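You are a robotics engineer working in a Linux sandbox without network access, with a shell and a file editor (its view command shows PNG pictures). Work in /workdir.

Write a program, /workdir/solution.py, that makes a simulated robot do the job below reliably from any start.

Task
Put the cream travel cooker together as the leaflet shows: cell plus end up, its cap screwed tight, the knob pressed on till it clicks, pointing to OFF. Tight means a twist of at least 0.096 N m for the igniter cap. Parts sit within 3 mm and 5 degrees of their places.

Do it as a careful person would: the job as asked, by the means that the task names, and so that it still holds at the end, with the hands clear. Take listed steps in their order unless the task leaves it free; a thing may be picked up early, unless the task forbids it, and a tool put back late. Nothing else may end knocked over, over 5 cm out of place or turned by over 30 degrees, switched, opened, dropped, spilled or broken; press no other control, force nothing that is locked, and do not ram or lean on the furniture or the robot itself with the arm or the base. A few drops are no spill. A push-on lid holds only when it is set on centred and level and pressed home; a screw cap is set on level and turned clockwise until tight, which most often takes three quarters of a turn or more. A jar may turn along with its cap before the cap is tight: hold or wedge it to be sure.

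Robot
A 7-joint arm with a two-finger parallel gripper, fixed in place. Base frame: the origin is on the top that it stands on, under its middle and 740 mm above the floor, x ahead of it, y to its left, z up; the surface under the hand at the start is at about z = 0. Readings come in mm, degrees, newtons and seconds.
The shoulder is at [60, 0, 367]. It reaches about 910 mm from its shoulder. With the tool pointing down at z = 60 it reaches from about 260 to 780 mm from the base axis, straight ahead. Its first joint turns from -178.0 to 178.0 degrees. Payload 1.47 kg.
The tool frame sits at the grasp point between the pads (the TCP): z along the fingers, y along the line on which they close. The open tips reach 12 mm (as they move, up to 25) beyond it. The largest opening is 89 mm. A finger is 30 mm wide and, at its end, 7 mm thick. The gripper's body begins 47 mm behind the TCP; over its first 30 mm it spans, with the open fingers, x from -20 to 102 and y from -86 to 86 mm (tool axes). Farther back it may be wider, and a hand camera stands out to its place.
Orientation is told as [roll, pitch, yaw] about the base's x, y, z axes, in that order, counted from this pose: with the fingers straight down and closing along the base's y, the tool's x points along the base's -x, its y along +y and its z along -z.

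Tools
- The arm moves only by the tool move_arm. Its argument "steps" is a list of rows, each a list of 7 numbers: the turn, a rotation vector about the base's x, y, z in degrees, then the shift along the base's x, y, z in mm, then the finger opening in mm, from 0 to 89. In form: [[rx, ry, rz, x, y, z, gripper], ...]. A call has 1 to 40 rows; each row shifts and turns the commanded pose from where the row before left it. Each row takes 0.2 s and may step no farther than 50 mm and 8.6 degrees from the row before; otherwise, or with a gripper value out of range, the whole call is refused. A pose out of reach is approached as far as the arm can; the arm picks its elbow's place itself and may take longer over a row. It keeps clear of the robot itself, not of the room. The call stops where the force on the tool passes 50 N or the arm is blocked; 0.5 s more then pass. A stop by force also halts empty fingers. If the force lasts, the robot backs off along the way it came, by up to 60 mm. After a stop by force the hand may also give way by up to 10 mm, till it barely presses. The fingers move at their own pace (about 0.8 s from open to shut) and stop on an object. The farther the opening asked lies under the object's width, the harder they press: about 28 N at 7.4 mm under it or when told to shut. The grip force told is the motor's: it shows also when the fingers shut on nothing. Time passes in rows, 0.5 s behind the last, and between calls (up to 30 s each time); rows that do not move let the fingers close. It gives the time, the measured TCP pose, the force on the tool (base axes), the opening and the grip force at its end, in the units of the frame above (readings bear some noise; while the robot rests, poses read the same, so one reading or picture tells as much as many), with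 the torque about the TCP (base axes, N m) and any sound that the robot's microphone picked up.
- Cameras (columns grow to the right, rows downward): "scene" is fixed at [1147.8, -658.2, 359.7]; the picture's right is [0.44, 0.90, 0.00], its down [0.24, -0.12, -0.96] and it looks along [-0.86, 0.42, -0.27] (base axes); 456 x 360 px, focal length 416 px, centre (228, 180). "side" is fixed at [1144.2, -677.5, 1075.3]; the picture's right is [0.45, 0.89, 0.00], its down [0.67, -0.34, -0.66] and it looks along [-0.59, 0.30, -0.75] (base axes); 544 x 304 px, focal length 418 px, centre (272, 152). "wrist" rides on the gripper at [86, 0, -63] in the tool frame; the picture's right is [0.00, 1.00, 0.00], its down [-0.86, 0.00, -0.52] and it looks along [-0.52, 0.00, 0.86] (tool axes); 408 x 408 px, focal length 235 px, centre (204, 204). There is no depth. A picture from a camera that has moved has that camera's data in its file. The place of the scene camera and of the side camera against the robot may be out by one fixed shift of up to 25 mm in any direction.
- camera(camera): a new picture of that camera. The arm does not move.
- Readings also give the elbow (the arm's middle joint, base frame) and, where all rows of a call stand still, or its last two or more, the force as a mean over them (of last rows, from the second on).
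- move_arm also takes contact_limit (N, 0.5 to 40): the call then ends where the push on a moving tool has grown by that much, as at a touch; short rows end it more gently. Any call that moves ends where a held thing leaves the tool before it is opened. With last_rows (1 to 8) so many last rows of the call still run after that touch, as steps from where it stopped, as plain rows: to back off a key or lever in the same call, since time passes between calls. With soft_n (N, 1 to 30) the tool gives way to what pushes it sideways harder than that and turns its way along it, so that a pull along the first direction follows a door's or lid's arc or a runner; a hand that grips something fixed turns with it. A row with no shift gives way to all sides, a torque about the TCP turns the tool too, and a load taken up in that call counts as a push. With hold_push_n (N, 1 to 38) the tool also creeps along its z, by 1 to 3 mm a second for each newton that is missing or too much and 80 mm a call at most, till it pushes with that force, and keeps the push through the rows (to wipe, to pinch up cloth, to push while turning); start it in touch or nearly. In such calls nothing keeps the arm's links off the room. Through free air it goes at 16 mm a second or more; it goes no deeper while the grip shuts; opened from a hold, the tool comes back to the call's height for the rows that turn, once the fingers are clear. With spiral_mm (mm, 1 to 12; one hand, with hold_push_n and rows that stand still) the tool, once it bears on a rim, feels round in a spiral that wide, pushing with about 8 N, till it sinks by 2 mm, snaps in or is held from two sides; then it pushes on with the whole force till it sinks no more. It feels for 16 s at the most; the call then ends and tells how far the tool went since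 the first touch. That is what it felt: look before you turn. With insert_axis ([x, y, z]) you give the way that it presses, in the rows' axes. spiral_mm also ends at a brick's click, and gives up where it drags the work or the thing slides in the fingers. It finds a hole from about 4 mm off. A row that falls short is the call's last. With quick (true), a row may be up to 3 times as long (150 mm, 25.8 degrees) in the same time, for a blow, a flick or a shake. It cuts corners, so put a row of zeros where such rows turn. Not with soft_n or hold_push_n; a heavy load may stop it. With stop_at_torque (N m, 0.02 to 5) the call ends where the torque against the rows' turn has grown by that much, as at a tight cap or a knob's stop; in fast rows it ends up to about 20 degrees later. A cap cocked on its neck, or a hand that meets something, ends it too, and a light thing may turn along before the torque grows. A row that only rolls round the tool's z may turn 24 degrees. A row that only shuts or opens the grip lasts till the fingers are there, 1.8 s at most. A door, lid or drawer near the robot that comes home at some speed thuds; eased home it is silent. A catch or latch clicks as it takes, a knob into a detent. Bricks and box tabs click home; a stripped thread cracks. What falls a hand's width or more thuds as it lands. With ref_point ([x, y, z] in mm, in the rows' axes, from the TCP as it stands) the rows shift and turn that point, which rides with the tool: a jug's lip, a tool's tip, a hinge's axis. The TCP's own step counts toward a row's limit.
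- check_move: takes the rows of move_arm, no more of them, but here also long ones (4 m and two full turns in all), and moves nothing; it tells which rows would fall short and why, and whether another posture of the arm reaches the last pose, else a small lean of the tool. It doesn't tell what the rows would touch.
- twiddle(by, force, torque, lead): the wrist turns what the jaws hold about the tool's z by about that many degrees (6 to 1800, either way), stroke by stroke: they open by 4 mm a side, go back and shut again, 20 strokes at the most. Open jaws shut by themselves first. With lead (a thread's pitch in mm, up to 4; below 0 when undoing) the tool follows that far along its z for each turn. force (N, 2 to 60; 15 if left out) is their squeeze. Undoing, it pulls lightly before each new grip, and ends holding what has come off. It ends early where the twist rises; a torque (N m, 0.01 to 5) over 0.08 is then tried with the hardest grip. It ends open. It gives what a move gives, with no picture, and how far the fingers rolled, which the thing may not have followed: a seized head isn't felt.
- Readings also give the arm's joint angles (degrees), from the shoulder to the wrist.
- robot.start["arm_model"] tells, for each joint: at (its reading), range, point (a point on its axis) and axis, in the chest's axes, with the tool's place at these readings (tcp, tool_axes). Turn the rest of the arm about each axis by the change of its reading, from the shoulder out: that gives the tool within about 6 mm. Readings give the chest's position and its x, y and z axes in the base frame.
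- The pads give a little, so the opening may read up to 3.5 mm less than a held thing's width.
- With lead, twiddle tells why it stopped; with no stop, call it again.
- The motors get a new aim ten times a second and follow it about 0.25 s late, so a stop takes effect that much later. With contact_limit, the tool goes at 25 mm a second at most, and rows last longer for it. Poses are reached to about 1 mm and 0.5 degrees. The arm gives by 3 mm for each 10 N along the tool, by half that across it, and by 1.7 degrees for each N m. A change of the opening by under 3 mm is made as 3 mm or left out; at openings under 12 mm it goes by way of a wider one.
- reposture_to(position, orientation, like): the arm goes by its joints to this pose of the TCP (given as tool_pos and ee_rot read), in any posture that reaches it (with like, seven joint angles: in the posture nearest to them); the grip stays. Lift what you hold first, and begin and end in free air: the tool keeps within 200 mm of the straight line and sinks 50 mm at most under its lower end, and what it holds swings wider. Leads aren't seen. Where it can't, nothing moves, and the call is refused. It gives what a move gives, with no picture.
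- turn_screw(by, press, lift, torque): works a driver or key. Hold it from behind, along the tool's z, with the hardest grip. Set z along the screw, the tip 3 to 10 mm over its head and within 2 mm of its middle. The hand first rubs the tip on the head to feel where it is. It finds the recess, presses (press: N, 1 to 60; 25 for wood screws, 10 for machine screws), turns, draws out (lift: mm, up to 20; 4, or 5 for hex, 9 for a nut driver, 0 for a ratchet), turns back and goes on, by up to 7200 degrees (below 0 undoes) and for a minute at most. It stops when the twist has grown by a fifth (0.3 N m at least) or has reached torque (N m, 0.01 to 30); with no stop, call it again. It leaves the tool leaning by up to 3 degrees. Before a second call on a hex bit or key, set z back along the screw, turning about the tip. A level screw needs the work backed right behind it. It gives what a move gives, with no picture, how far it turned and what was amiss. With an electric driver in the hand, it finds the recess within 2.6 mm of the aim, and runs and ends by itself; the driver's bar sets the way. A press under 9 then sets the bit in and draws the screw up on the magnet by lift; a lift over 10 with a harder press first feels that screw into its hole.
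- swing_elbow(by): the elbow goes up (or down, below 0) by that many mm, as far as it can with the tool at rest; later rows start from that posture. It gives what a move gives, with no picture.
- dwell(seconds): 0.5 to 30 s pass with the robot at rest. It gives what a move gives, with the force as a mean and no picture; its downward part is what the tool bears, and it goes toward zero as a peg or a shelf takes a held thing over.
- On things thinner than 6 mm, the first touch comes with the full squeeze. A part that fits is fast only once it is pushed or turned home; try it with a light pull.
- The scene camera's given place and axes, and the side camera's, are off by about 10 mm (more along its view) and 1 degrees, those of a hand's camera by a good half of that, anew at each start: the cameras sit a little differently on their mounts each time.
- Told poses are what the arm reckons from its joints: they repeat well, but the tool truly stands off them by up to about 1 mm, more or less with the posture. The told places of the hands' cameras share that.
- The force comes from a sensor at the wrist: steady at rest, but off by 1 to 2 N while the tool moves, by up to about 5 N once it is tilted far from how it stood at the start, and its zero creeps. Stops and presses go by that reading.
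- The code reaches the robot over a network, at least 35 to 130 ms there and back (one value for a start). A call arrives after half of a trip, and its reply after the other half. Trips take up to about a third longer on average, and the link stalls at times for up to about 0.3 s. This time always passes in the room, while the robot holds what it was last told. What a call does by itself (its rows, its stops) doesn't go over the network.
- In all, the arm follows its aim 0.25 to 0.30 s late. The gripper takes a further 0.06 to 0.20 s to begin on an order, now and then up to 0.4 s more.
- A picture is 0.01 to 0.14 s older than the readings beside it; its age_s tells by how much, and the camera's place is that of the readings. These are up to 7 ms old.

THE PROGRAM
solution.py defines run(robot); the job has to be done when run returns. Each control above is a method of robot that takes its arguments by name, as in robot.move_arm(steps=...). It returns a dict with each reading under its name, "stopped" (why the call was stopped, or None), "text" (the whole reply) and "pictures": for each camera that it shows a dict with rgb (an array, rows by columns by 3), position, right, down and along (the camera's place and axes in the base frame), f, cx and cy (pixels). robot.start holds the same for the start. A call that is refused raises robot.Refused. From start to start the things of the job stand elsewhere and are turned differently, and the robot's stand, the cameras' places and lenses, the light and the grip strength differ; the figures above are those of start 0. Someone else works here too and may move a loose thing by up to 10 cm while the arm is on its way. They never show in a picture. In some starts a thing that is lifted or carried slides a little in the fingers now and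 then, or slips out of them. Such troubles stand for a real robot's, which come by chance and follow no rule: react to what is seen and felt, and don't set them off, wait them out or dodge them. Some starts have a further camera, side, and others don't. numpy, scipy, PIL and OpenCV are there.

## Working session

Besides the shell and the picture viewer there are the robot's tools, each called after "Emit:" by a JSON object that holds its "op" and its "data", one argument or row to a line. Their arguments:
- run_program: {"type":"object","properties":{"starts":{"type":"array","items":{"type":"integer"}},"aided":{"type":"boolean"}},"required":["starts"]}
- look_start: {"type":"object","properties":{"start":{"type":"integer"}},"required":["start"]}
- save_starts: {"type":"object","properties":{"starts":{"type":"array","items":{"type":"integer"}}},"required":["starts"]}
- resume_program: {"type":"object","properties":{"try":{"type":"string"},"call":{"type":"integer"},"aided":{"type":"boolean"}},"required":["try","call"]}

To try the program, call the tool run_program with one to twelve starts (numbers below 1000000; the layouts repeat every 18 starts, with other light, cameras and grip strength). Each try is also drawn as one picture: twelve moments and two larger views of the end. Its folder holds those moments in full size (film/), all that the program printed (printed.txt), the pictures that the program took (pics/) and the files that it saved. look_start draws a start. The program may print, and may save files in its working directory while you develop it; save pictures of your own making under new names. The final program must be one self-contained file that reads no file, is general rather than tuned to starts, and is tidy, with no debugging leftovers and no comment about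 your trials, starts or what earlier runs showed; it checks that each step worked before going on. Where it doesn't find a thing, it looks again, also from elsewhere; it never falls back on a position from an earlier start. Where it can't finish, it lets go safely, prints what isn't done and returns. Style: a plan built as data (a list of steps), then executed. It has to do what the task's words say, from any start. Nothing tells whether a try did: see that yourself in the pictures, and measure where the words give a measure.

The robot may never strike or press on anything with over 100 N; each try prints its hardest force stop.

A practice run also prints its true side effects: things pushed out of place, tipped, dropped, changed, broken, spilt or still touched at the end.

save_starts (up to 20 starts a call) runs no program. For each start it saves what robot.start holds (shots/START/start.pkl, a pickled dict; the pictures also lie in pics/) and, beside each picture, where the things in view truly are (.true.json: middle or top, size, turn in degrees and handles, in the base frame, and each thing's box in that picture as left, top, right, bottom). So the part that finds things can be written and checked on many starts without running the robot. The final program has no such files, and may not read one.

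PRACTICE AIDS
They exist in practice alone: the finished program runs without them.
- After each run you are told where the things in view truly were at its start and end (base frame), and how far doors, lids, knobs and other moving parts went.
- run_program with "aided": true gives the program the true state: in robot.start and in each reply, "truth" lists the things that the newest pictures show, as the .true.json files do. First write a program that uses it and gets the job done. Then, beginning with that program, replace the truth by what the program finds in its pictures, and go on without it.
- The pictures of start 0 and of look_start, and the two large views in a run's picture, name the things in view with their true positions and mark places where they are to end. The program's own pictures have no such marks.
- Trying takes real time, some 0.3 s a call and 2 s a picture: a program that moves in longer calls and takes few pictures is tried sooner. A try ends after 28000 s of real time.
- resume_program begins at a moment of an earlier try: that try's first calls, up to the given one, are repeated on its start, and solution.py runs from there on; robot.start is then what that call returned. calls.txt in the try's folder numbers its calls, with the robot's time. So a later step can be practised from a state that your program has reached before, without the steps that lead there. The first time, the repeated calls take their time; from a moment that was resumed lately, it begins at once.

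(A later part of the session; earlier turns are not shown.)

```bash
cd /workdir && wc -l dev/*.py && cat runs/010_start10/log.txt | head -300
```

```text
   40 dev/debug.py
   70 dev/dims.py
   22 dev/gather.py
   51 dev/lib0.py
   10 dev/mont.py
   18 dev/off.py
  237 dev/p1_geom.py
   74 dev/p2_shapes.py
  278 dev/p3_vision.py
  122 dev/p4_arm.py
  253 dev/p5_job.py
   24 dev/rough.py
   25 dev/scan.py
 1224 total
1 t1 move_ar 4x[0 0 0 48] g89  -> [275.9 -278.3 420.0] [0.0 0.0 -0.1] F[0.1 0.0 0.2] T[0.00 0.02 0.00] gap 88.8/0 q3,4,7 [4 126 126] 
2 t5 repostu  -> [328.7 -346.3 501.9] [0.0 30.8 127.7] F[0.0 -0.2 0.2] T[0.04 0.04 0.01] gap 88.8/0 q3,4,7 [-14 128 9] 
3 t6 move_ar 3x[0 0 0 0] g89  -> [328.6 -346.4 501.6] [-0.1 30.8 127.6] F[-0.1 -0.1 0.1] T[0.02 0.02 0.02] gap 88.8/0 q3,4,7 [-14 128 9] 
4 pic
5 t11 move_ar 9x[-3 46 -112 -252] g89  -> [375.8 -458.8 249.7] [-0.1 0.2 124.9] F[0.0 0.3 0.0] T[-0.05 0.01 0.00] gap 88.8/0 q3,4,7 [-22 103 -7] 
6 pic
7 t13 move_ar 9x[-45 -41 58 -100] g89  -> [334.3 -400.4 151.6] [0.3 0.2 79.2] F[0.1 0.6 0.2] T[-0.09 0.03 0.00] gap 88.8/0 q3,4,7 [-26 124 35] 
8 pic
9 t17 move_ar 14x[-90 1 -0 -2] g89  -> [336.1 -400.5 150.0] [-0.1 -0.2 -10.6] F[-0.6 0.3 0.3] T[-0.05 -0.09 -0.01] gap 88.8/0 q3,4,7 [-42 124 116] 
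10 pic
11 t23 move_ar 27x[180 -1 -0 0] g89  -> [336.0 -400.5 149.9] [0.1 -0.2 169.3] F[-0.2 0.3 0.1] T[-0.04 -0.02 -0.01] gap 88.8/0 q3,4,7 [-12 124 -49] 
12 pic
13 t27 move_ar 15x[90 -1 -0 0] g89  -> [334.6 -400.7 149.8] [-0.4 0.1 -100.5] F[0.1 0.1 0.5] T[-0.02 0.03 -0.01] gap 88.8/0 q3,4,7 [3 124 -134] 
14 pic
15 t30 move_ar 9x[-45 -39 58 100] g89  -> [295.1 -343.0 249.7] [0.4 0.1 -145.5] F[-0.1 -0.1 0.2] T[0.02 0.00 -0.01] gap 88.8/0 q3,4,7 [-1 136 -90] 
16 pic
17 t37 move_ar 15x[-86 17 -24 252] g89  -> [312.4 -366.2 502.4] [0.0 30.8 124.7] F[-0.1 0.0 0.2] T[0.00 0.02 0.00] gap 88.8/0 q3,4,7 [10 127 -7] 
   # cooker [338.0 -428.9 -0.0] yaw 93.9 zax [-0.0 -0.0]    ERR [0.8 0.3 -0.0] yaw -0.1 true tilt 0
   # mount [-4.4 1.6 13.1] yaw 0.2 zax [0.3 0.3] 
18 pic
19 t43 move_ar 11x[18 -6 185 -248] g89  -> [305.5 -181.4 253.5] [-0.1 0.1 143.6] F[-0.1 0.0 0.4] T[0.00 0.00 0.00] gap 88.8/0 q3,4,7 [21 155 -10] 
20 pic
   # bowl [274.5 -155.2 4.0] yaw 0.0 zax [-0.0 0.0] 0.83   ERR [1.5 -0.2 -0.0] yaw -91.0 true tilt 0
   # burner [225.8 -38.1 4.0] yaw 0.0 zax [0.0 0.0] 0.67   ERR [0.8 -0.1 -0.0] yaw -91.0 true tilt 0
   # crown [334.6 -42.0 4.0] yaw 0.0 zax [0.0 -0.0] 0.37   ERR [0.6 -0.0 0.0] yaw -91.0 true tilt 0
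   # cell [397.9 -190.1 8.0] yaw -0.0 zax [-0.0 -0.0] 0.58   ERR [0.9 -0.1 -0.0] yaw -91.0 true tilt 0
   # cap [419.0 -110.7 4.0] yaw 0.0 zax [0.0 0.0] 0.78   ERR [1.0 0.3 -0.0] yaw 138.0 true tilt 0
   # knob [416.7 -40.7 4.0] yaw -0.0 zax [-0.0 -0.0] 0.61   ERR [0.7 0.3 -0.0] yaw -96.0 true tilt 0
   # grasp [232.7 -197.0 51.4] yaw -45.0 zax [0.0 -0.0] 1.01 3.78 -7.47
21 t48 move_ar 5x[-9 -73 -16 0] g89  -> [233.1 -196.3 253.8] [0.2 0.1 135.3] F[-0.1 0.0 0.2] T[0.00 0.00 0.00] gap 88.8/0 q3,4,7 [13 163 -12] 
22 t50 move_ar 7x[-0 -0 -1 -107] g89  -> [232.7 -196.8 145.9] [-0.3 0.0 134.8] F[-0.3 0.4 0.7] T[-0.06 -0.03 0.00] gap 88.8/0 q3,4,7 [17 170 -12] 
23 pic
   # bowl [274.0 -154.9 4.0] yaw 0.0 zax [-0.0 0.0] 0.84   ERR [1.0 0.1 -0.0] yaw -91.0 true tilt 0
   # grasp [232.2 -196.7 51.4] yaw -45.0 zax [0.0 -0.0] 1.01 3.82 -7.47
24 t54 move_ar 3x[0 -1 0 0] g89  -> [232.3 -197.4 146.2] [0.2 -0.1 134.8] F[-0.3 0.1 0.3] T[-0.01 -0.02 0.01] gap 88.8/0 q3,4,7 [18 170 -11] 
25 t55 move_ar 4x[0 -0 1 -45] g89  -> [231.9 -196.4 101.4] [-0.2 0.3 135.3] F[0.1 -0.2 0.8] T[0.01 0.03 0.00] gap 88.8/0 q3,4,7 [19 171 -9] 
26 pic
   # bowl [273.9 -154.9 4.0] yaw 0.0 zax [-0.0 0.0] 0.80   ERR [0.9 0.1 -0.0] yaw -91.0 true tilt 0
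   # bowl [274.0 -154.9 4.0] yaw 0.0 zax [-0.0 0.0]    ERR [1.0 0.1 -0.0] yaw -91.0 true tilt 0
27 t57 move_ar 4x[-0 0 -0 -20] g20  -> [232.6 -197.2 81.8] [0.2 -0.3 134.8] F[-0.1 -0.1 0.6] T[0.00 -0.01 0.00] gap 20.0/0 q3,4,7 [18 170 2] 
28 t59 move_ar 7x[0 -1 0 -30] g20 {'contact_limit': 6} -> [231.6 -196.8 51.6] [0.0 0.0 135.0] F[0.2 0.2 0.3] T[-0.04 0.04 0.01] gap 20.0/0 q3,4,7 [-1 168 15] 
29 t60 move_ar 3x[0 0 0 -0] g20  -> [232.3 -196.3 51.0] [0.0 0.0 135.1] F[0.2 -0.2 0.4] T[0.02 0.04 -0.01] gap 20.0/0 q3,4,7 [-1 168 15] 
30 t62 move_ar 3x[-0 -0 -0 0] g20  -> [231.4 -196.5 51.7] [0.0 0.0 135.1] F[-0.3 0.1 0.2] T[-0.02 -0.04 0.01] gap 20.0/0 q3,4,7 [-1 168 15] 
31 t63 move_ar 3x[-0 1 -0 -0] g20  -> [232.8 -196.7 51.7] [0.0 0.0 135.1] F[0.3 0.0 0.5] T[-0.02 0.05 0.00] gap 20.0/0 q3,4,7 [-1 168 15] 
32 t64 move_ar 3x[-0 -1 -0 -0] g20  -> [232.1 -197.8 50.7] [0.0 0.0 135.1] F[0.1 -0.1 0.5] T[0.00 0.02 -0.01] gap 20.0/0 q3,4,7 [-1 168 15] 
33 t66 move_ar 3x[0 0 0 0] g0  -> [231.5 -196.7 50.6] [0.0 0.0 134.8] F[0.5 0.2 0.3] T[-0.02 0.10 0.01] gap 4.3/26 q3,4,7 [-2 168 15] 
34 pic
   # hold expected [0.2 -59.6 46.6] yaw -45.2 zax [-0.0 0.0] 
   # hold seen [0.6 -58.9 46.6] yaw -45.2 zax [-0.0 0.0] 0.65
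   # in hand [0.5 -58.4 46.8] yaw -45.2 zax [0.3 -0.8] 0.69
   # bowl [273.3 -156.0 3.8] yaw 0.0 zax [0.8 0.3]    ERR [1.5 0.1 -0.2] yaw -90.0 true tilt 0
   # cooker [338.0 -428.9 -0.0] yaw 93.9 zax [-0.0 -0.0] 0.00   ERR [0.8 0.3 -0.0] yaw -0.1 true tilt 0
35 t68 move_ar 7x[0 0 0 35] g0  -> [231.7 -197.2 85.6] [0.1 0.0 134.8] F[0.1 0.3 -0.4] T[-0.08 0.06 -0.01] gap 4.3/26 q3,4,7 [23 170 -2] 
36 pic
   # in hand [1.0 -58.1 46.6] yaw -45.2 zax [0.1 -1.0] 0.67
   # bowl [273.5 -157.0 38.9] yaw -0.0 zax [0.8 0.7]    ERR [1.8 0.2 -0.1] yaw -90.0 true tilt 0
   # cooker [338.0 -428.9 -0.0] yaw 93.9 zax [-0.0 -0.0] 0.11   ERR [0.8 0.3 -0.0] yaw -0.1 true tilt 0
37 t70 move_ar 5x[0 0 0 71] g0  -> [232.3 -197.0 156.6] [0.1 0.0 134.8] F[0.0 0.5 -0.4] T[-0.10 0.06 0.00] gap 4.3/26 q3,4,7 [28 170 -17] 
38 t74 move_ar 12x[-26 50 -250 0] g0  -> [281.4 -447.3 156.4] [-0.1 0.1 108.6] F[0.0 0.3 -0.5] T[-0.08 0.06 0.00] gap 4.3/27 q3,4,7 [22 122 17] 
39 pic
   # in hand [0.3 -58.2 46.7] yaw -45.2 zax [-0.3 -0.2] 0.71
   # bowl [336.8 -429.1 109.8] yaw -26.2 zax [-0.0 0.4]    ERR [0.8 0.1 -0.2] yaw -90.2 true tilt 0
   # cooker [337.9 -428.8 -0.0] yaw 93.9 zax [-0.0 -0.0] 0.67   ERR [0.7 0.4 -0.0] yaw -0.1 true tilt 0
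40 t75 move_ar 4x[0 1 0 -26] g0  -> [282.4 -446.7 131.3] [-0.1 0.1 108.6] F[-0.3 0.2 -0.2] T[-0.07 0.01 -0.01] gap 4.3/26 q3,4,7 [20 122 18] 
41 t77 move_ar 3x[0 -0 -0 -1] g0  -> [281.6 -447.6 130.6] [0.1 -0.1 108.9] F[0.1 0.3 -0.3] T[-0.07 0.06 0.00] gap 4.3/26 q3,4,7 [20 121 18] 
42 t78 move_ar 3x[-0 0 0 0] g0  -> [282.4 -446.8 130.2] [0.1 -0.1 108.9] F[0.1 0.3 -0.4] T[-0.08 0.07 0.01] gap 4.3/26 q3,4,7 [20 122 18] 
43 t79 move_ar 3x[-0 -0 -0 0] g0  -> [281.5 -447.5 131.0] [0.1 -0.1 108.4] F[-0.1 0.3 -0.3] T[-0.08 0.04 0.00] gap 4.3/26 q3,4,7 [20 121 18] 
44 pic
   # in hand [0.5 -58.2 46.7] yaw -45.2 zax [-0.3 -0.1] 0.75
   # bowl [336.8 -429.6 84.2] yaw -26.4 zax [0.1 0.2]    ERR [0.8 -0.5 0.2] yaw -90.4 true tilt 0
   # cooker [338.0 -428.8 -0.0] yaw 93.9 zax [-0.0 -0.0] 0.56   ERR [0.7 0.4 -0.0] yaw -0.1 true tilt 0
45 t85 move_ar 23x[0 1 0 -34] g0 {'contact_limit': 4} -> [281.7 -447.9 100.5] [-0.4 0.1 108.4] F[-0.1 0.2 0.7] T[0.02 0.04 -0.01] gap 4.3/27 q3,4,7 [18 122 19] !! stopped in row 23: the force on the tool changed by as much as was asked; the commanded pose now lies on the row's line, as far along as the tool got
   # height [338.1 -429.8 54.3] yaw -26.4 zax [-0.4 -0.0] 
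46 pic
   # in hand [0.4 -58.2 46.7] yaw -45.2 zax [-0.3 -0.0] 0.56
   # bowl [337.4 -429.9 54.2] yaw -26.4 zax [-0.5 0.3]    ERR [1.3 0.2 0.2] yaw -90.4 true tilt 0
   # cooker [337.8 -428.8 -0.0] yaw 93.9 zax [-0.0 -0.0] 0.55   ERR [0.6 0.4 -0.0] yaw -0.1 true tilt 0
47 t87 move_ar 3x[0 0 0 0] g16  -> [281.7 -447.9 100.5] [-0.4 0.1 108.4] F[-0.1 -0.1 0.2] T[0.00 0.00 0.00] gap 15.9/0 q3,4,7 [18 122 19] 
48 t89 move_ar 8x[0 0 0 60] g16  -> [281.9 -447.4 160.7] [-0.4 0.1 108.4] F[0.1 0.0 0.3] T[-0.01 0.04 -0.01] gap 15.9/0 q3,4,7 [21 122 16] 
49 t91 move_ar 3x[0 0 0 0] g89  -> [281.9 -447.5 160.6] [-0.4 0.1 108.8] F[0.1 -0.1 0.2] T[-0.01 0.03 0.00] gap 88.8/0 q3,4,7 [21 121 15] 
50 pic
   # bowl [337.7 -429.4 53.4] yaw -26.1 zax [-0.7 -0.1] 0.83   ERR [1.5 0.6 -0.6] yaw -90.1 true tilt 0
   # seated [-0.5 0.3 53.4] yaw -120.0 zax [-0.1 0.7] 
   # grasp [229.0 -38.7 54.2] yaw -10.0 zax [-14.8 2.6] 5.00 2.14 5.25
51 t97 move_ar 21x[61 -53 409 0] g89  -> [229.4 -38.5 160.3] [0.0 -15.0 170.0] F[-0.1 -0.1 0.5] T[0.00 -0.02 0.00] gap 88.8/0 q3,4,7 [36 173 -19] 
52 t98 move_ar 3x[0 -0 -0 -11] g89  -> [228.4 -38.4 149.5] [0.0 -15.0 170.0] F[0.1 -0.1 0.6] T[0.01 0.00 -0.01] gap 88.8/0 q3,4,7 [38 174 -20] 
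53 pic
   # burner [225.7 -37.9 4.0] yaw 0.0 zax [0.0 0.0] 0.68   ERR [0.7 0.1 -0.0] yaw -91.0 true tilt 0
   # grasp [228.9 -38.5 54.2] yaw -10.0 zax [-14.8 2.6] 5.00 2.09 5.25
54 t100 move_ar 3x[0 1 -0 0] g89  -> [228.9 -39.3 149.5] [0.0 -15.0 170.0] F[-0.2 0.0 0.6] T[-0.02 -0.03 0.00] gap 88.8/0 q3,4,7 [38 173 -20] 
55 t102 move_ar 4x[0 0 1 -45] g89  -> [228.8 -38.0 104.4] [0.0 -15.0 170.0] F[0.0 0.0 0.7] T[0.00 -0.02 -0.01] gap 88.8/0 q3,4,7 [43 175 -16] 
56 pic
   # burner [225.6 -37.8 4.0] yaw 0.0 zax [0.0 0.0] 0.60   ERR [0.6 0.2 -0.0] yaw -91.0 true tilt 0
   # burner [225.7 -37.9 4.0] yaw 0.0 zax [0.0 0.0]    ERR [0.7 0.1 0.0] yaw -91.0 true tilt 0
57 t103 move_ar 4x[0 0 -0 -20] g74  -> [229.6 -38.8 84.0] [0.0 -15.0 170.0] F[0.2 -0.3 0.9] T[0.01 0.01 -0.01] gap 74.0/0 q3,4,7 [42 174 -10] 
58 t105 move_ar 6x[0 -1 0 -30] g74 {'contact_limit': 6} -> [228.6 -38.1 53.7] [0.0 -15.0 170.0] F[-0.2 0.0 0.6] T[-0.01 -0.04 0.00] gap 74.0/0 q3,4,7 [33 173 14] 
59 t106 move_ar 3x[0 0 -0 0] g74  -> [228.8 -38.3 54.4] [0.0 -15.0 170.0] F[-0.2 -0.4 0.3] T[0.06 -0.02 -0.02] gap 74.0/0 q3,4,7 [34 173 13] 
60 t108 move_ar 3x[0 0 0 0] g0  -> [228.9 -38.3 54.3] [0.0 -15.1 170.0] F[-0.3 -0.4 1.2] T[0.07 -0.03 -0.01] gap 54.8/28 q3,4,7 [34 173 13] 
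61 pic
   # hold expected [10.0 0.1 49.4] yaw -10.4 zax [-15.1 -0.0] 
   # hold seen [9.4 -0.3 49.6] yaw -10.4 zax [-15.1 -0.0] 0.51
   # in hand [9.8 -0.3 49.2] yaw -10.3 zax [-15.3 -0.1] 0.51
   # burner [225.7 -37.4 4.2] yaw -0.0 zax [-0.2 0.1]    ERR [0.6 -0.3 0.2] yaw -91.0 true tilt 0
   # cooker [338.0 -428.9 -0.0] yaw 93.9 zax [-0.0 -0.0] 0.00   ERR [0.8 0.3 -0.0] yaw -0.1 true tilt 0
62 t111 move_ar 7x[0 0 0 35] g0  -> [229.2 -38.4 89.4] [0.0 -15.0 170.0] F[-0.1 0.2 -0.6] T[-0.04 -0.01 0.01] gap 54.8/28 q3,4,7 [43 175 -12] 
63 pic
   # in hand [9.5 -0.2 50.0] yaw -10.3 zax [-15.0 -0.0] 0.42
   # burner [225.5 -37.6 38.7] yaw -0.0 zax [-0.0 0.0]    ERR [0.5 -0.6 -0.3] yaw -91.0 true tilt 0
   # cooker [338.0 -428.9 -0.0] yaw 93.9 zax [-0.0 -0.0] 0.00   ERR [0.8 0.3 -0.0] yaw -0.1 true tilt 0
64 t113 move_ar 5x[0 0 0 71] g0  -> [229.0 -38.1 160.3] [0.0 -15.0 170.0] F[0.1 0.4 -0.5] T[-0.06 -0.01 0.02] gap 54.8/28 q3,4,7 [34 173 -19] 
65 t117 move_ar 20x[-41 111 -394 -0] g0  -> [340.3 -432.7 160.3] [0.1 -15.1 128.7] F[0.0 0.2 -0.5] T[-0.06 -0.01 0.01] gap 54.0/26 q3,4,7 [16 100 2] 
66 pic
   # in hand [10.9 -0.7 49.4] yaw -10.2 zax [-15.9 -0.3] 0.41
   # burner [339.3 -430.5 109.8] yaw -41.4 zax [-0.2 0.9]    ERR [1.2 -0.2 1.8] yaw -95.4 true tilt 2
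   # cooker [338.0 -428.7 -0.0] yaw 93.9 zax [-0.0 -0.0] 0.61   ERR [0.7 0.4 -0.0] yaw -0.1 true tilt 0
67 t119 move_ar 4x[0 -0 1 -26] g0  -> [339.8 -432.1 134.4] [0.1 -15.1 128.7] F[0.0 0.3 -0.5] T[-0.07 -0.01 0.01] gap 54.0/26 q3,4,7 [15 101 2] 
68 t120 move_ar 3x[0 0 0 -0] g0  -> [340.5 -431.4 133.9] [0.0 -15.1 128.7] F[-0.1 0.4 -0.4] T[-0.09 -0.02 0.01] gap 54.0/27 q3,4,7 [15 101 2] 
69 t122 move_ar 3x[0 -0 -1 0] g0  -> [340.3 -432.8 134.5] [0.1 -15.1 129.2] F[-0.1 0.0 -0.4] T[-0.01 -0.02 -0.01] gap 54.0/26 q3,4,7 [15 100 2] 
70 t123 move_ar 3x[-0 -0 1 -0] g0  -> [339.6 -431.9 134.4] [-0.5 -15.0 128.9] F[-0.2 -0.1 -0.8] T[-0.02 -0.03 -0.01] gap 54.0/26 q3,4,7 [15 101 2] 
71 pic
   # in hand [11.4 -0.9 49.4] yaw -10.3 zax [-15.9 -0.1] 0.40
   # burner [339.5 -429.7 83.7] yaw -41.3 zax [-0.9 0.5]    ERR [1.2 0.5 0.7] yaw -95.3 true tilt 3
   # cooker [338.0 -428.7 -0.0] yaw 93.9 zax [-0.0 -0.0] 0.55   ERR [0.8 0.4 -0.0] yaw -0.1 true tilt 0
72 t125 move_ar 23x[0 1 -0 -34] g0 {'contact_limit': 4} -> [338.9 -431.9 129.7] [-0.5 -15.0 128.9] F[0.0 0.4 -0.7] T[-0.08 0.00 0.01] gap 54.0/26 q3,4,7 [15 101 2] !! stopped in row 6: the force on the tool changed by as much as was asked; the commanded pose now lies on the row's line, as far along as the tool got
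   # height [337.1 -428.5 79.4] yaw -41.2 zax [-0.4 -0.2] 
73 pic
   # in hand [11.8 -0.9 50.3] yaw -10.5 zax [-17.5 0.0] 0.58
   # burner [338.9 -429.8 78.0] yaw -41.2 zax [-2.0 1.7]    ERR [1.2 -0.2 0.0] yaw -95.2 true tilt 3
   # cooker [337.8 -428.8 -0.0] yaw 93.9 zax [-0.0 -0.0] 0.54   ERR [0.6 0.4 -0.0] yaw -0.1 true tilt 0
74 t127 move_ar 3x[0 0 0 0] g70  -> [340.4 -432.0 129.5] [0.1 -15.1 128.7] F[-0.1 0.3 0.7] T[-0.08 0.00 0.02] gap 69.7/0 q3,4,7 [15 101 2] 
75 t130 move_ar 8x[0 0 0 60] g70  -> [339.8 -431.3 189.4] [0.1 -15.1 128.7] F[-0.2 -0.1 0.5] T[-0.01 -0.03 -0.02] gap 69.7/0 q3,4,7 [15 99 1] 
76 t131 move_ar 3x[0 0 0 0] g89  -> [339.8 -431.3 189.4] [0.1 -15.1 128.7] F[0.0 0.0 0.5] T[-0.03 0.00 -0.01] gap 88.8/0 q3,4,7 [15 99 1] 
77 pic
   # burner [337.9 -428.6 54.2] yaw -41.1 zax [0.3 -0.2] 0.72   ERR [1.0 0.3 0.2] yaw -94.1 true tilt 0
   # seated [0.3 0.1 54.2] yaw -135.0 zax [-0.3 -0.3] 
   # grasp [334.6 -42.0 33.2] yaw -10.0 zax [-0.0 0.0] 0.00 -1.28 5.94
78 t137 move_ar 19x[41 -5 389 0] g89  -> [335.0 -42.5 189.0] [-0.2 -0.1 170.3] F[0.0 0.2 0.4] T[-0.05 0.01 0.00] gap 88.8/0 q3,4,7 [36 165 -17] 
79 t139 move_ar 5x[-0 -0 0 -61] g89  -> [334.2 -41.8 128.1] [0.1 0.1 169.9] F[-0.1 0.2 0.7] T[-0.05 0.00 0.00] gap 88.8/0 q3,4,7 [42 167 -13] 
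80 pic
   # crown [334.9 -41.7 4.0] yaw 0.0 zax [0.0 -0.0] 0.73   ERR [0.9 0.3 -0.0] yaw -91.0 true tilt 0
   # grasp [334.9 -41.7 33.2] yaw -10.0 zax [-0.0 0.0] 0.00 -1.35 5.94
81 t141 move_ar 3x[0 1 0 0] g89  -> [335.3 -41.8 127.9] [0.1 0.1 169.9] F[-0.2 0.1 0.5] T[-0.04 -0.01 -0.01] gap 88.8/0 q3,4,7 [42 167 -12] 
82 t143 move_ar 4x[0 -0 0 -45] g89  -> [334.6 -42.0 83.4] [0.1 0.1 169.9] F[0.1 0.3 0.5] T[-0.06 0.04 0.01] gap 88.8/0 q3,4,7 [39 167 16] 
83 pic
   # crown [334.8 -41.7 4.0] yaw 0.0 zax [0.0 -0.0] 0.67   ERR [0.8 0.3 -0.0] yaw -91.0 true tilt 0
   # crown [334.5 -41.7 3.5] yaw 0.0 zax [0.0 -0.0]    ERR [0.5 0.3 -0.5] yaw -91.0 true tilt 0
84 t145 move_ar 4x[0 -0 0 -21] g76  -> [334.8 -41.4 63.0] [-0.2 -0.3 170.4] F[-0.3 0.2 0.4] T[-0.04 -0.03 0.00] gap 75.6/0 q3,4,7 [22 164 29] 
< truncated lines 170-172 >
...-41.2 33.2] [0.1 0.2 169.9] F[0.0 -0.2 0.3] T[0.01 0.02 0.00] gap 75.6/0 q3,4,7 [1 159 51] 
88 t151 move_ar 3x[0 1 -1 -0] g76  -> [334.3 -42.1 31.8] [0.1 0.1 169.9] F[0.0 0.0 0.3] T[-0.01 0.02 0.01] gap 75.6/0 q3,4,7 [1 158 51] 
89 t152 move_ar 3x[0 0 0 1] g76  -> [335.2 -41.9 33.1] [-0.1 0.0 170.2] F[0.3 0.0 0.3] T[-0.02 0.05 0.00] gap 75.6/0 q3,4,7 [3 159 49] 
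90 t154 move_ar 3x[0 0 0 0] g0  -> [335.3 -41.8 33.1] [0.0 0.0 170.2] F[0.1 0.1 0.4] T[-0.02 0.05 -0.01] gap 56.7/28 q3,4,7 [3 159 49] 
91 pic
   # hold expected [-0.8 0.0 29.6] yaw -9.8 zax [0.0 0.0] 
   # hold seen [-0.7 -0.2 29.6] yaw -9.8 zax [0.0 0.0] 0.70
   # in hand [-0.5 -0.2 29.6] yaw -9.8 zax [-0.4 0.1] 0.70
   # crown [334.8 -41.5 3.5] yaw 0.0 zax [-0.4 -0.0]    ERR [0.7 -0.5 -0.5] yaw -91.0 true tilt 0
   # cooker [338.0 -428.9 -0.0] yaw 93.9 zax [-0.0 -0.0] 0.00   ERR [0.8 0.3 -0.0] yaw -0.1 true tilt 0
92 t156 move_ar 7x[0 0 0 35] g0  -> [334.9 -41.9 68.6] [0.0 0.0 170.2] F[0.1 0.0 -1.0] T[-0.01 0.03 0.00] gap 56.7/28 q3,4,7 [27 164 28] 
93 pic
   # in hand [-0.7 -0.5 30.1] yaw -9.8 zax [-0.0 0.2] 0.67
   # crown [334.3 -41.3 38.5] yaw 0.0 zax [-0.1 -0.2]    ERR [0.2 -0.3 -0.5] yaw -91.0 true tilt 0
   # cooker [338.0 -428.9 -0.0] yaw 93.9 zax [-0.0 -0.0] 0.00   ERR [0.8 0.3 -0.0] yaw -0.1 true tilt 0
94 t159 move_ar 6x[0 0 0 91] g0  -> [335.6 -41.3 159.7] [0.2 -0.2 170.2] F[-0.2 -0.1 -1.1] T[0.01 -0.01 -0.02] gap 56.7/28 q3,4,7 [51 165 -22] 
95 t163 move_ar 19x[-41 3 -388 -0] g0  -> [337.3 -429.7 159.5] [-0.2 0.1 129.0] F[-0.5 0.4 -0.7] T[-0.06 -0.07 -0.01] gap 56.7/28 q3,4,7 [33 118 8] 
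96 pic
   # in hand [-0.5 -0.7 29.9] yaw -9.8 zax [-1.0 0.7] 0.13
   # crown [337.6 -428.9 129.6] yaw -41.2 zax [-1.4 0.3]    ERR [0.4 -0.8 5.6] yaw -91.2 true tilt 0
   # cooker [338.1 -428.9 -0.0] yaw 93.9 zax [-0.0 -0.0] 0.62   ERR [0.9 0.2 -0.0] yaw -0.1 true tilt 0
97 t165 move_ar 4x[0 1 0 -26] g0  -> [338.7 -429.4 133.7] [-0.2 0.1 129.0] F[-0.2 0.1 -1.1] T[0.00 -0.01 0.01] gap 56.7/28 q3,4,7 [31 118 10] 
98 t166 move_ar 3x[0 -0 -0 -0] g0  -> [338.7 -429.4 133.9] [-0.2 0.1 129.0] F[-0.1 0.2 -1.0] T[-0.02 0.01 0.01] gap 56.7/28 q3,4,7 [31 118 10] 
99 t167 move_ar 3x[0 -0 -0 -0] g0  -> [337.9 -430.0 133.3] [0.3 -0.4 129.0] F[-0.1 0.1 -0.8] T[-0.03 0.00 0.00] gap 56.7/28 q3,4,7 [31 118 10] 
100 t169 move_ar 3x[0 0 0 0] g0  -> [338.7 -429.2 133.8] [0.3 0.1 129.5] F[0.2 0.1 -0.8] T[-0.03 0.05 0.00] gap 56.7/28 q3,4,7 [31 118 10] 
101 pic
   # in hand [-0.8 -0.7 29.2] yaw -9.8 zax [-0.5 1.2] 0.15
   # crown [338.7 -428.2 104.6] yaw -40.7 zax [-1.0 -0.1]    ERR [0.5 -0.2 6.6] yaw -91.7 true tilt 0
   # cooker [337.9 -429.0 -0.0] yaw 93.9 zax [-0.0 -0.0] 0.65   ERR [0.7 0.2 -0.0] yaw -0.1 true tilt 0
102 t171 move_ar 11x[-0 -0 -0 -15] g0 {'contact_limit': 4} -> [338.8 -429.4 128.5] [-0.1 0.0 129.1] F[-0.6 0.3 0.9] T[-0.03 0.06 -0.01] gap 56.7/28 q3,4,7 [30 118 10] !! stopped in row 7: the force on the tool changed by as much as was asked; the commanded pose now lies on the row's line, as far along as the tool got
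   # height [338.5 -428.7 98.9] yaw -41.1 zax [-0.1 -0.1] 
103 pic
   # in hand [-1.9 -0.8 29.3] yaw -9.8 zax [-0.7 0.9] 0.21
   # crown [338.3 -427.4 99.2] yaw -41.1 zax [-1.2 -0.1]    ERR [0.1 0.6 6.2] yaw -91.1 true tilt 0
   # cooker [338.1 -429.1 -0.0] yaw 93.9 zax [-0.0 -0.0] 0.62   ERR [0.9 0.0 -0.0] yaw -0.1 true tilt 0
104 t173 move_ar 3x[0 0 0 0] g72  -> [338.8 -429.3 128.5] [-0.1 0.0 129.0] F[-0.1 0.1 0.7] T[-0.01 0.00 -0.01] gap 72.4/0 q3,4,7 [30 118 10] 
105 t175 move_ar 8x[0 0 0 60] g72  -> [338.3 -429.1 188.6] [-0.1 0.0 129.0] F[0.0 0.0 0.5] T[-0.01 0.01 0.00] gap 72.4/0 q3,4,7 [34 117 6] 
106 t177 move_ar 3x[0 0 0 0] g89  -> [338.3 -429.1 188.5] [-0.1 0.0 129.0] F[-0.2 -0.1 0.7] T[0.02 -0.01 0.00] gap 88.8/0 q3,4,7 [34 117 6] 
107 pic
   # crown [339.0 -428.2 92.6] yaw -41.1 zax [0.2 -0.1] 0.77   ERR [1.0 -0.2 -0.4] yaw -91.1 true tilt 0
   # seated [0.6 -1.1 92.6] yaw -135.0 zax [-0.1 -0.2] 
   # grasp [242.4 -669.0 67.6] yaw -26.6 zax [0.0 -0.0] 0.33 48.15 18.33
108 t180 move_ar 12x[24 -96 -240 0] g89  -> [242.1 -668.8 189.0] [-0.1 0.0 153.4] F[0.0 0.2 0.4] T[-0.03 0.01 0.00] gap 88.8/0 q3,4,7 [27 56 -38] 
109 t182 move_ar 4x[-0 0 -0 -26] g89  -> [242.5 -669.6 161.5] [-0.2 0.0 153.4] F[0.2 0.3 0.9] T[-0.05 0.06 0.00] gap 88.8/0 q3,4,7 [26 57 -38] 
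110 pic
   # trivet [302.3 -698.4 4.0] yaw 18.5 zax [0.0 0.0] 0.73   ERR [1.3 0.6 0.0] yaw 0.5 true tilt 0
   # grasp [241.4 -668.0 67.6] yaw -26.5 zax [-0.0 -0.0] 0.33 48.30 18.33
111 t184 move_ar 3x[0 -1 2 0] g89  -> [241.9 -666.8 161.8] [0.3 0.0 153.5] F[0.0 0.4 0.6] T[-0.07 0.01 0.00] gap 88.8/0 q3,4,7 [28 59 -37] 
112 t185 move_ar 4x[-0 -0 -1 -44] g89  -> [240.8 -668.8 117.8] [0.3 0.1 153.5] F[0.3 0.3 0.5] T[-0.05 0.07 0.00] gap 88.8/0 q3,4,7 [27 59 -37] 
113 pic
   # trivet [302.4 -698.3 4.0] yaw 18.5 zax [0.0 -0.0] 0.77   ERR [1.4 0.7 0.0] yaw 0.5 true tilt 0
   # trivet [302.5 -698.4 4.5] yaw 18.5 zax [0.0 -0.0]    ERR [1.5 0.6 0.5] yaw 0.5 true tilt 0
114 t188 move_ar 4x[-0 1 1 -20] g23  -> [241.7 -668.0 98.6] [-0.2 0.0 153.5] F[-0.1 0.2 0.4] T[-0.04 0.00 0.00] gap 22.4/0 q3,4,7 [26 58 -37] 
115 t190 move_ar 7x[-0 -0 -0 -30] g23 {'contact_limit': 6} -> [242.3 -668.1 68.5] [-0.2 0.0 153.5] F[0.2 -0.1 0.7] T[0.00 0.05 0.00] gap 22.4/0 q3,4,7 [25 57 -37] 
116 t191 move_ar 3x[-0 -1 0 -0] g23  -> [241.4 -668.6 67.7] [-0.2 0.0 153.5] F[-0.3 -0.1 0.9] T[0.01 -0.02 -0.01] gap 22.4/0 q3,4,7 [25 57 -37] 
117 t192 move_ar 3x[-0 0 1 0] g23  -> [241.3 -667.8 68.4] [0.5 0.2 153.5] F[-0.3 0.3 0.6] T[-0.06 -0.02 0.00] gap 22.4/0 q3,4,7 [25 59 -37] 
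118 t193 move_ar 3x[-0 0 -0 -0] g23  -> [241.3 -668.0 68.4] [-0.2 0.0 153.5] F[-0.3 0.0 0.6] T[0.00 -0.02 0.01] gap 22.4/0 q3,4,7 [25 57 -37] 
119 t195 move_ar 3x[-0 0 -0 -0] g23  -> [242.1 -667.9 67.6] [-0.2 0.0 153.5] F[-0.1 0.0 0.4] T[-0.01 0.00 0.01] gap 22.4/0 q3,4,7 [25 57 -37] 
120 t196 move_ar 3x[0 0 0 0] g0  -> [242.1 -668.1 67.7] [-0.2 0.0 153.4] F[-0.3 -0.3 0.5] T[0.01 -0.03 -0.07] gap 4.9/26 q3,4,7 [25 57 -37] 
121 pic
   # hold expected [67.5 0.3 63.2] yaw -45.1 zax [0.0 -0.2] 
   # hold seen [67.1 -0.2 63.2] yaw -44.7 zax [0.0 -0.2] 0.75
   # in hand [67.6 -0.2 62.6] yaw -44.6 zax [-0.1 -0.1] 0.79
   # trivet [302.7 -698.0 5.1] yaw 18.0 zax [-0.1 -0.0]    ERR [0.7 0.0 1.1] yaw -0.0 true tilt 0
   # cooker [338.0 -428.9 -0.0] yaw 93.9 zax [-0.0 -0.0] 0.00   ERR [0.8 0.3 -0.0] yaw -0.1 true tilt 0
122 t199 move_ar 7x[0 0 0 35] g0  -> [242.5 -667.6 102.9] [-0.2 -0.3 153.5] F[-0.1 0.1 -2.3] T[0.07 0.15 -0.01] gap 4.9/27 q3,4,7 [25 58 -37] 
123 pic
   # in hand [65.4 -0.3 66.4] yaw -44.6 zax [2.2 0.1] 0.79
   # trivet [301.0 -696.1 36.2] yaw 18.1 zax [2.1 -1.4]    ERR [1.1 0.1 1.1] yaw -0.9 true tilt 3
   # cooker [338.0 -428.9 -0.0] yaw 93.9 zax [-0.0 -0.0] 0.00   ERR [0.8 0.3 -0.0] yaw -0.1 true tilt 0
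124 t201 move_ar 6x[0 0 0 95] g0  -> [242.0 -667.7 197.4] [0.0 -0.1 153.5] F[-0.2 0.7 -2.1] T[-0.03 0.15 -0.01] gap 4.9/27 q3,4,7 [28 56 -38] 
125 t204 move_ar 13x[-14 45 282 1] g0  -> [286.5 -385.3 198.9] [-0.3 -0.1 139.5] F[0.5 0.0 -2.2] T[0.10 0.21 0.01] gap 4.9/27 q3,4,7 [40 132 -13] 
126 t206 move_ar 4x[-0 0 -0 -31] g0  -> [287.1 -385.0 168.1] [-0.2 0.1 139.0] F[0.3 0.2 -1.8] T[0.07 0.18 0.00] gap 4.9/27 q3,4,7 [37 133 -9] 
127 pic
   # in hand [64.9 -0.4 66.8] yaw -44.1 zax [2.7 0.4] 0.33
   # trivet [336.6 -427.2 101.4] yaw 3.1 zax [1.6 -2.1]    ERR [1.4 -1.4 7.4] yaw -0.9 true tilt 8
   # cooker [337.7 -428.8 -0.0] yaw 93.9 zax [-0.0 -0.0] 0.67   ERR [0.5 0.4 -0.0] yaw -0.1 true tilt 0
128 t208 move_ar 4x[0 -0 -0 -26] g0  -> [287.5 -386.1 143.3] [-0.1 0.4 139.3] F[-0.4 0.0 0.5] T[-0.15 -0.05 -0.06] gap 4.9/27 q3,4,7 [37 133 -5] 
129 t209 move_ar 3x[-0 -1 1 -1] g0  -> [287.0 -385.3 142.3] [-0.2 0.3 139.2] F[0.6 -0.6 0.2] T[-0.16 -0.09 -0.04] gap 4.9/26 q3,4,7 [37 133 -5] 
130 t210 move_ar 3x[0 -0 -0 -0] g0  -> [286.9 -385.2 142.2] [-0.3 0.2 139.2] F[1.6 -1.7 -0.1] T[-0.22 -0.09 -0.02] gap 4.9/27 q3,4,7 [37 133 -5] 
131 t212 move_ar 3x[0 0 -0 -0] g0  -> [286.5 -386.2 141.6] [-0.1 -0.6 139.3] F[1.6 -0.5 0.1] T[-0.16 -0.12 0.05] gap 4.9/26 q3,4,7 [37 132 -5] 
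132 pic
   # in hand [65.6 -0.9 66.0] yaw -44.4 zax [2.1 0.4] 0.69
   # trivet [336.3 -427.7 75.0] yaw 3.8 zax [1.7 -2.1]    ERR [0.3 0.1 0.9] yaw -0.2 true tilt 3
   # cooker [337.9 -428.7 -0.0] yaw 93.9 zax [-0.0 -0.0] 0.61   ERR [0.7 0.4 -0.0] yaw -0.1 true tilt 0
133 t214 move_ar 9x[-0 0 1 -12] g0 {'contact_limit': 4} -> [286.6 -384.5 133.8] [0.0 -0.2 139.2] F[0.2 0.3 -0.9] T[-0.01 0.12 0.01] gap 4.9/27 q3,4,7 [36 133 -4] !! stopped in row 8: the force on the tool changed by as much as was asked; the commanded pose now lies on the row's line, as far along as the tool got
   # height [337.4 -428.0 70.4] yaw 3.9 zax [0.3 0.0] 
134 pic
   # in hand [66.8 -0.6 64.4] yaw -44.9 zax [0.8 -0.0] 0.65
   # trivet [337.4 -427.6 69.2] yaw 4.1 zax [0.7 -0.6]    ERR [0.8 0.1 -0.8] yaw 0.1 true tilt 0
   # cooker [337.5 -428.3 -0.0] yaw 93.9 zax [-0.0 -0.0] 0.74   ERR [0.3 0.9 -0.0] yaw -0.1 true tilt 0
135 t216 move_ar 3x[0 0 0 0] g19  -> [286.7 -384.6 133.9] [0.0 -0.2 139.2] F[0.1 0.1 0.7] T[-0.03 0.04 0.01] gap 18.9/0 q3,4,7 [36 133 -4] 
136 t218 move_ar 8x[0 0 0 60] g19  -> [286.6 -384.8 193.6] [0.0 -0.2 139.2] F[0.3 0.3 0.5] T[-0.04 0.07 -0.02] gap 18.9/0 q3,4,7 [40 132 -12] 
137 t220 move_ar 3x[0 0 0 0] g89  -> [286.6 -384.8 193.4] [-0.1 -0.4 139.2] F[0.3 0.2 0.7] T[-0.03 0.08 0.01] gap 88.3/0 q3,4,7 [40 132 -11] 
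138 pic
   # trivet [338.4 -428.1 69.8] yaw 4.4 zax [0.1 0.0] 0.69   ERR [1.4 -0.1 -0.2] yaw 0.4 true tilt 0
   # seated [0.7 -0.4 69.8] yaw -89.5 zax [0.0 -0.1] 
   # grasp [397.9 -190.1 73.0] yaw -30.0 zax [0.0 0.0] 0.15 -0.63 -1.31
139 t225 move_ar 11x[11 111 195 0] g89  -> [397.4 -190.2 193.7] [0.1 -0.2 149.9] F[0.0 0.1 0.8] T[-0.02 0.01 0.01] gap 88.3/0 q3,4,7 [52 144 -3] 
140 t226 move_ar 4x[0 0 0 -26] g89  -> [398.7 -189.5 167.9] [-0.4 0.1 149.9] F[0.2 0.4 0.9] T[-0.07 0.05 0.01] gap 88.3/0 q3,4,7 [52 145 2] 
141 pic
   # cell [397.8 -190.4 8.0] yaw -0.0 zax [-0.0 -0.0] 0.47   ERR [0.8 -0.4 -0.0] yaw -91.0 true tilt 0
   # grasp [397.8 -190.4 73.0] yaw -30.0 zax [0.0 0.0] 0.15 -0.57 -1.31
142 t230 move_ar 3x[0 -1 -1 0] g89  -> [397.1 -190.7 168.1] [0.1 -0.1 150.4] F[0.1 0.3 0.4] T[-0.06 0.03 0.01] gap 88.3/0 q3,4,7 [51 145 2] 
143 t231 move_ar 4x[-0 1 0 -45] g89  -> [398.0 -190.6 122.9] [0.2 0.1 149.9] F[0.3 0.2 0.6] T[-0.03 0.04 0.00] gap 88.3/0 q3,4,7 [48 145 19] 
144 pic
   # cell [397.4 -190.4 8.0] yaw -0.0 zax [-0.0 -0.0] 0.56   ERR [0.4 -0.4 -0.0] yaw -91.0 true tilt 0
   # cell [397.6 -190.5 8.2] yaw -0.0 zax [-0.0 -0.0]    ERR [0.6 -0.5 0.2] yaw -91.0 true tilt 0
145 t233 move_ar 4x[0 -0 0 -20] g32  -> [397.7 -190.3 103.1] [-0.2 0.2 149.9] F[0.4 0.2 0.6] T[-0.05 0.08 0.00] gap 31.6/0 q3,4,7 [43 145 23] 
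146 t235 move_ar 6x[0 -0 -0 -30] g32 {'contact_limit': 6} -> [397.5 -190.2 72.5] [0.2 -0.1 149.9] F[0.0 0.5 0.6] T[-0.08 0.02 0.01] gap 31.6/0 q3,4,7 [34 143 30] 
147 t236 move_ar 3x[0 0 -0 1] g32  -> [397.4 -190.5 73.6] [0.2 -0.1 149.9] F[0.5 0.7 0.8] T[-0.11 0.08 0.00] gap 31.6/0 q3,4,7 [34 143 30] 
148 t237 move_ar 3x[0 0 0 -0] g32  -> [398.0 -190.9 73.6] [-0.2 0.2 150.4] F[0.1 0.4 0.6] T[-0.07 0.04 0.00] gap 31.6/0 q3,4,7 [35 143 29] 
149 t238 move_ar 3x[-0 -0 0 -0] g32  -> [397.1 -190.0 72.5] [-0.3 0.1 149.9] F[0.3 0.5 0.4] T[-0.06 0.09 0.00] gap 31.6/0 q3,4,7 [34 143 29] 
150 t240 move_ar 3x[0 0 -0 1] g32  -> [398.4 -191.2 73.5] [0.2 0.0 149.9] F[0.1 0.1 0.9] T[-0.02 0.03 0.00] gap 31.6/0 q3,4,7 [34 143 30] 
151 t241 move_ar 3x[0 0 0 0] g0  -> [398.4 -191.2 73.5] [0.2 0.0 149.9] F[0.2 0.3 0.9] T[-0.04 0.05 0.00] gap 14.0/28 q3,4,7 [34 143 30] 
152 pic
   # hold expected [-1.1 -0.4 65.3] yaw -30.1 zax [-0.0 0.2] 
   # hold seen [-1.1 -0.4 65.3] yaw -30.1 zax [-0.0 0.2] 0.33
   # in hand [-1.5 -0.3 65.7] yaw -30.1 zax [0.0 -0.3] 0.35
   # cell [397.2 -190.4 7.8] yaw 0.0 zax [0.3 0.4]    ERR [0.3 -0.3 -0.2] yaw -91.0 true tilt 1
   # cooker [338.0 -428.9 -0.0] yaw 93.9 zax [-0.0 -0.0] 0.31   ERR [0.8 0.3 -0.0] yaw -0.1 true tilt 0
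153 t244 move_ar 7x[0 0 0 35] g0  -> [398.2 -190.9 107.9] [0.2 0.0 149.9] F[0.3 0.1 0.4] T[-0.01 0.06 0.00] gap 14.0/28 q3,4,7 [43 145 22] 
154 pic
   # in hand [-1.8 -0.3 66.4] yaw -30.1 zax [-0.1 -0.4] 0.60
   # cell [396.7 -189.9 41.5] yaw 0.0 zax [0.2 0.6]    ERR [-0.2 0.3 -1.5] yaw -91.0 true tilt 1
   # cooker [338.0 -428.9 -0.0] yaw 93.9 zax [-0.0 -0.0] 0.38   ERR [0.8 0.3 -0.0] yaw -0.1 true tilt 0
155 t246 move_ar 5x[0 0 0 65] g0  -> [398.2 -191.0 172.9] [0.2 -0.1 149.9] F[0.1 0.3 0.2] T[-0.05 0.03 0.00] gap 14.0/28 q3,4,7 [57 145 2] 
156 t248 move_ar 8x[-26 -123 -114 -0] g0  -> [274.9 -304.7 172.4] [0.2 -0.1 123.7] F[0.5 0.3 0.4] T[-0.04 0.10 -0.01] gap 14.0/27 q3,4,7 [41 148 -0] 
157 pic
   # in hand [-2.5 -0.6 66.3] yaw -30.2 zax [0.3 -0.4] 0.64
   # cell [273.8 -302.3 106.1] yaw -26.1 zax [0.7 0.0]    ERR [0.1 0.7 -0.9] yaw -91.1 true tilt 1
   # cooker [337.9 -428.5 -0.0] yaw 93.9 zax [-0.0 -0.0] 0.69   ERR [0.7 0.7 -0.0] yaw -0.1 true tilt 0
158 t250 move_ar 4x[0 -0 -0 -26] g0  -> [274.8 -305.0 147.2] [0.2 -0.1 123.7] F[0.4 0.0 0.4] T[-0.01 0.07 -0.01] gap 14.0/28 q3,4,7 [40 149 5] 
159 t251 move_ar 3x[0 0 0 -0] g0  -> [274.8 -305.0 147.4] [0.2 -0.1 123.7] F[0.3 0.1 0.6] T[-0.02 0.06 -0.01] gap 14.0/28 q3,4,7 [40 149 5] 
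160 t252 move_ar 3x[0 0 0 -1] g0  -> [274.7 -304.9 146.1] [0.2 -0.1 123.8] F[0.1 0.4 0.6] T[-0.08 0.03 -0.01] gap 14.0/27 q3,4,7 [40 149 5] 
161 t254 move_ar 3x[-0 0 0 1] g0  -> [274.6 -304.8 147.0] [0.2 -0.1 123.7] F[0.2 0.6 0.7] T[-0.11 0.04 -0.01] gap 14.0/28 q3,4,7 [40 149 5] 
162 pic
   # in hand [-1.7 -0.8 66.0] yaw -30.2 zax [-0.1 -0.3] 0.63
   # cell [274.0 -303.0 81.0] yaw -26.1 zax [0.4 0.3]    ERR [0.2 0.1 -1.0] yaw -91.1 true tilt 0
   # cooker [338.0 -428.7 -0.0] yaw 93.9 zax [-0.0 -0.0] 0.64   ERR [0.8 0.5 -0.0] yaw -0.1 true tilt 0
163 t261 move_ar 32x[0 0 -0 -48] g0 {'contact_limit': 4} -> [275.0 -305.8 105.4] [0.2 0.2 124.0] F[0.2 -0.1 1.0] T[0.00 0.05 0.01] gap 14.0/28 q3,4,7 [33 149 16] !! stopped in row 31: the force on the tool changed by as much as was asked; the commanded pose now lies on the row's line, as far along as the tool got
   # height [274.7 -305.0 40.1] yaw -25.9 zax [-0.1 0.2] 
164 pic
   # in hand [-1.0 -0.7 64.8] yaw -30.3 zax [0.5 -0.5] 0.20
   # cell [275.0 -304.9 40.6] yaw -25.7 zax [0.7 0.2]    ERR [1.3 -0.8 0.6] yaw -90.7 true tilt 1
   # cooker [337.9 -428.5 -0.0] yaw 93.9 zax [-0.0 -0.0] 0.48   ERR [0.7 0.7 -0.0] yaw -0.1 true tilt 0
165 t263 move_ar 3x[0 0 0 0] g28  -> [274.3 -304.7 105.4] [0.2 0.2 124.0] F[0.0 0.3 0.6] T[-0.06 0.02 0.00] gap 27.5/0 q3,4,7 [33 149 15] 
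166 t265 move_ar 8x[0 0 0 60] g28  -> [274.9 -304.4 165.6] [0.2 0.2 124.0] F[0.3 0.0 0.8] T[0.00 0.06 0.00] gap 27.5/0 q3,4,7 [39 149 0] 
167 t267 move_ar 3x[0 0 0 0] g89  -> [274.9 -304.4 165.4] [0.2 0.2 124.0] F[0.3 0.0 0.9] T[0.00 0.07 0.00] gap 88.3/0 q3,4,7 [39 149 0] 
168 pic
   # cell [274.8 -304.7 40.6] yaw -26.1 zax [-0.3 1.5] 0.43   ERR [1.7 -1.1 0.6] yaw -92.1 true tilt 0
```

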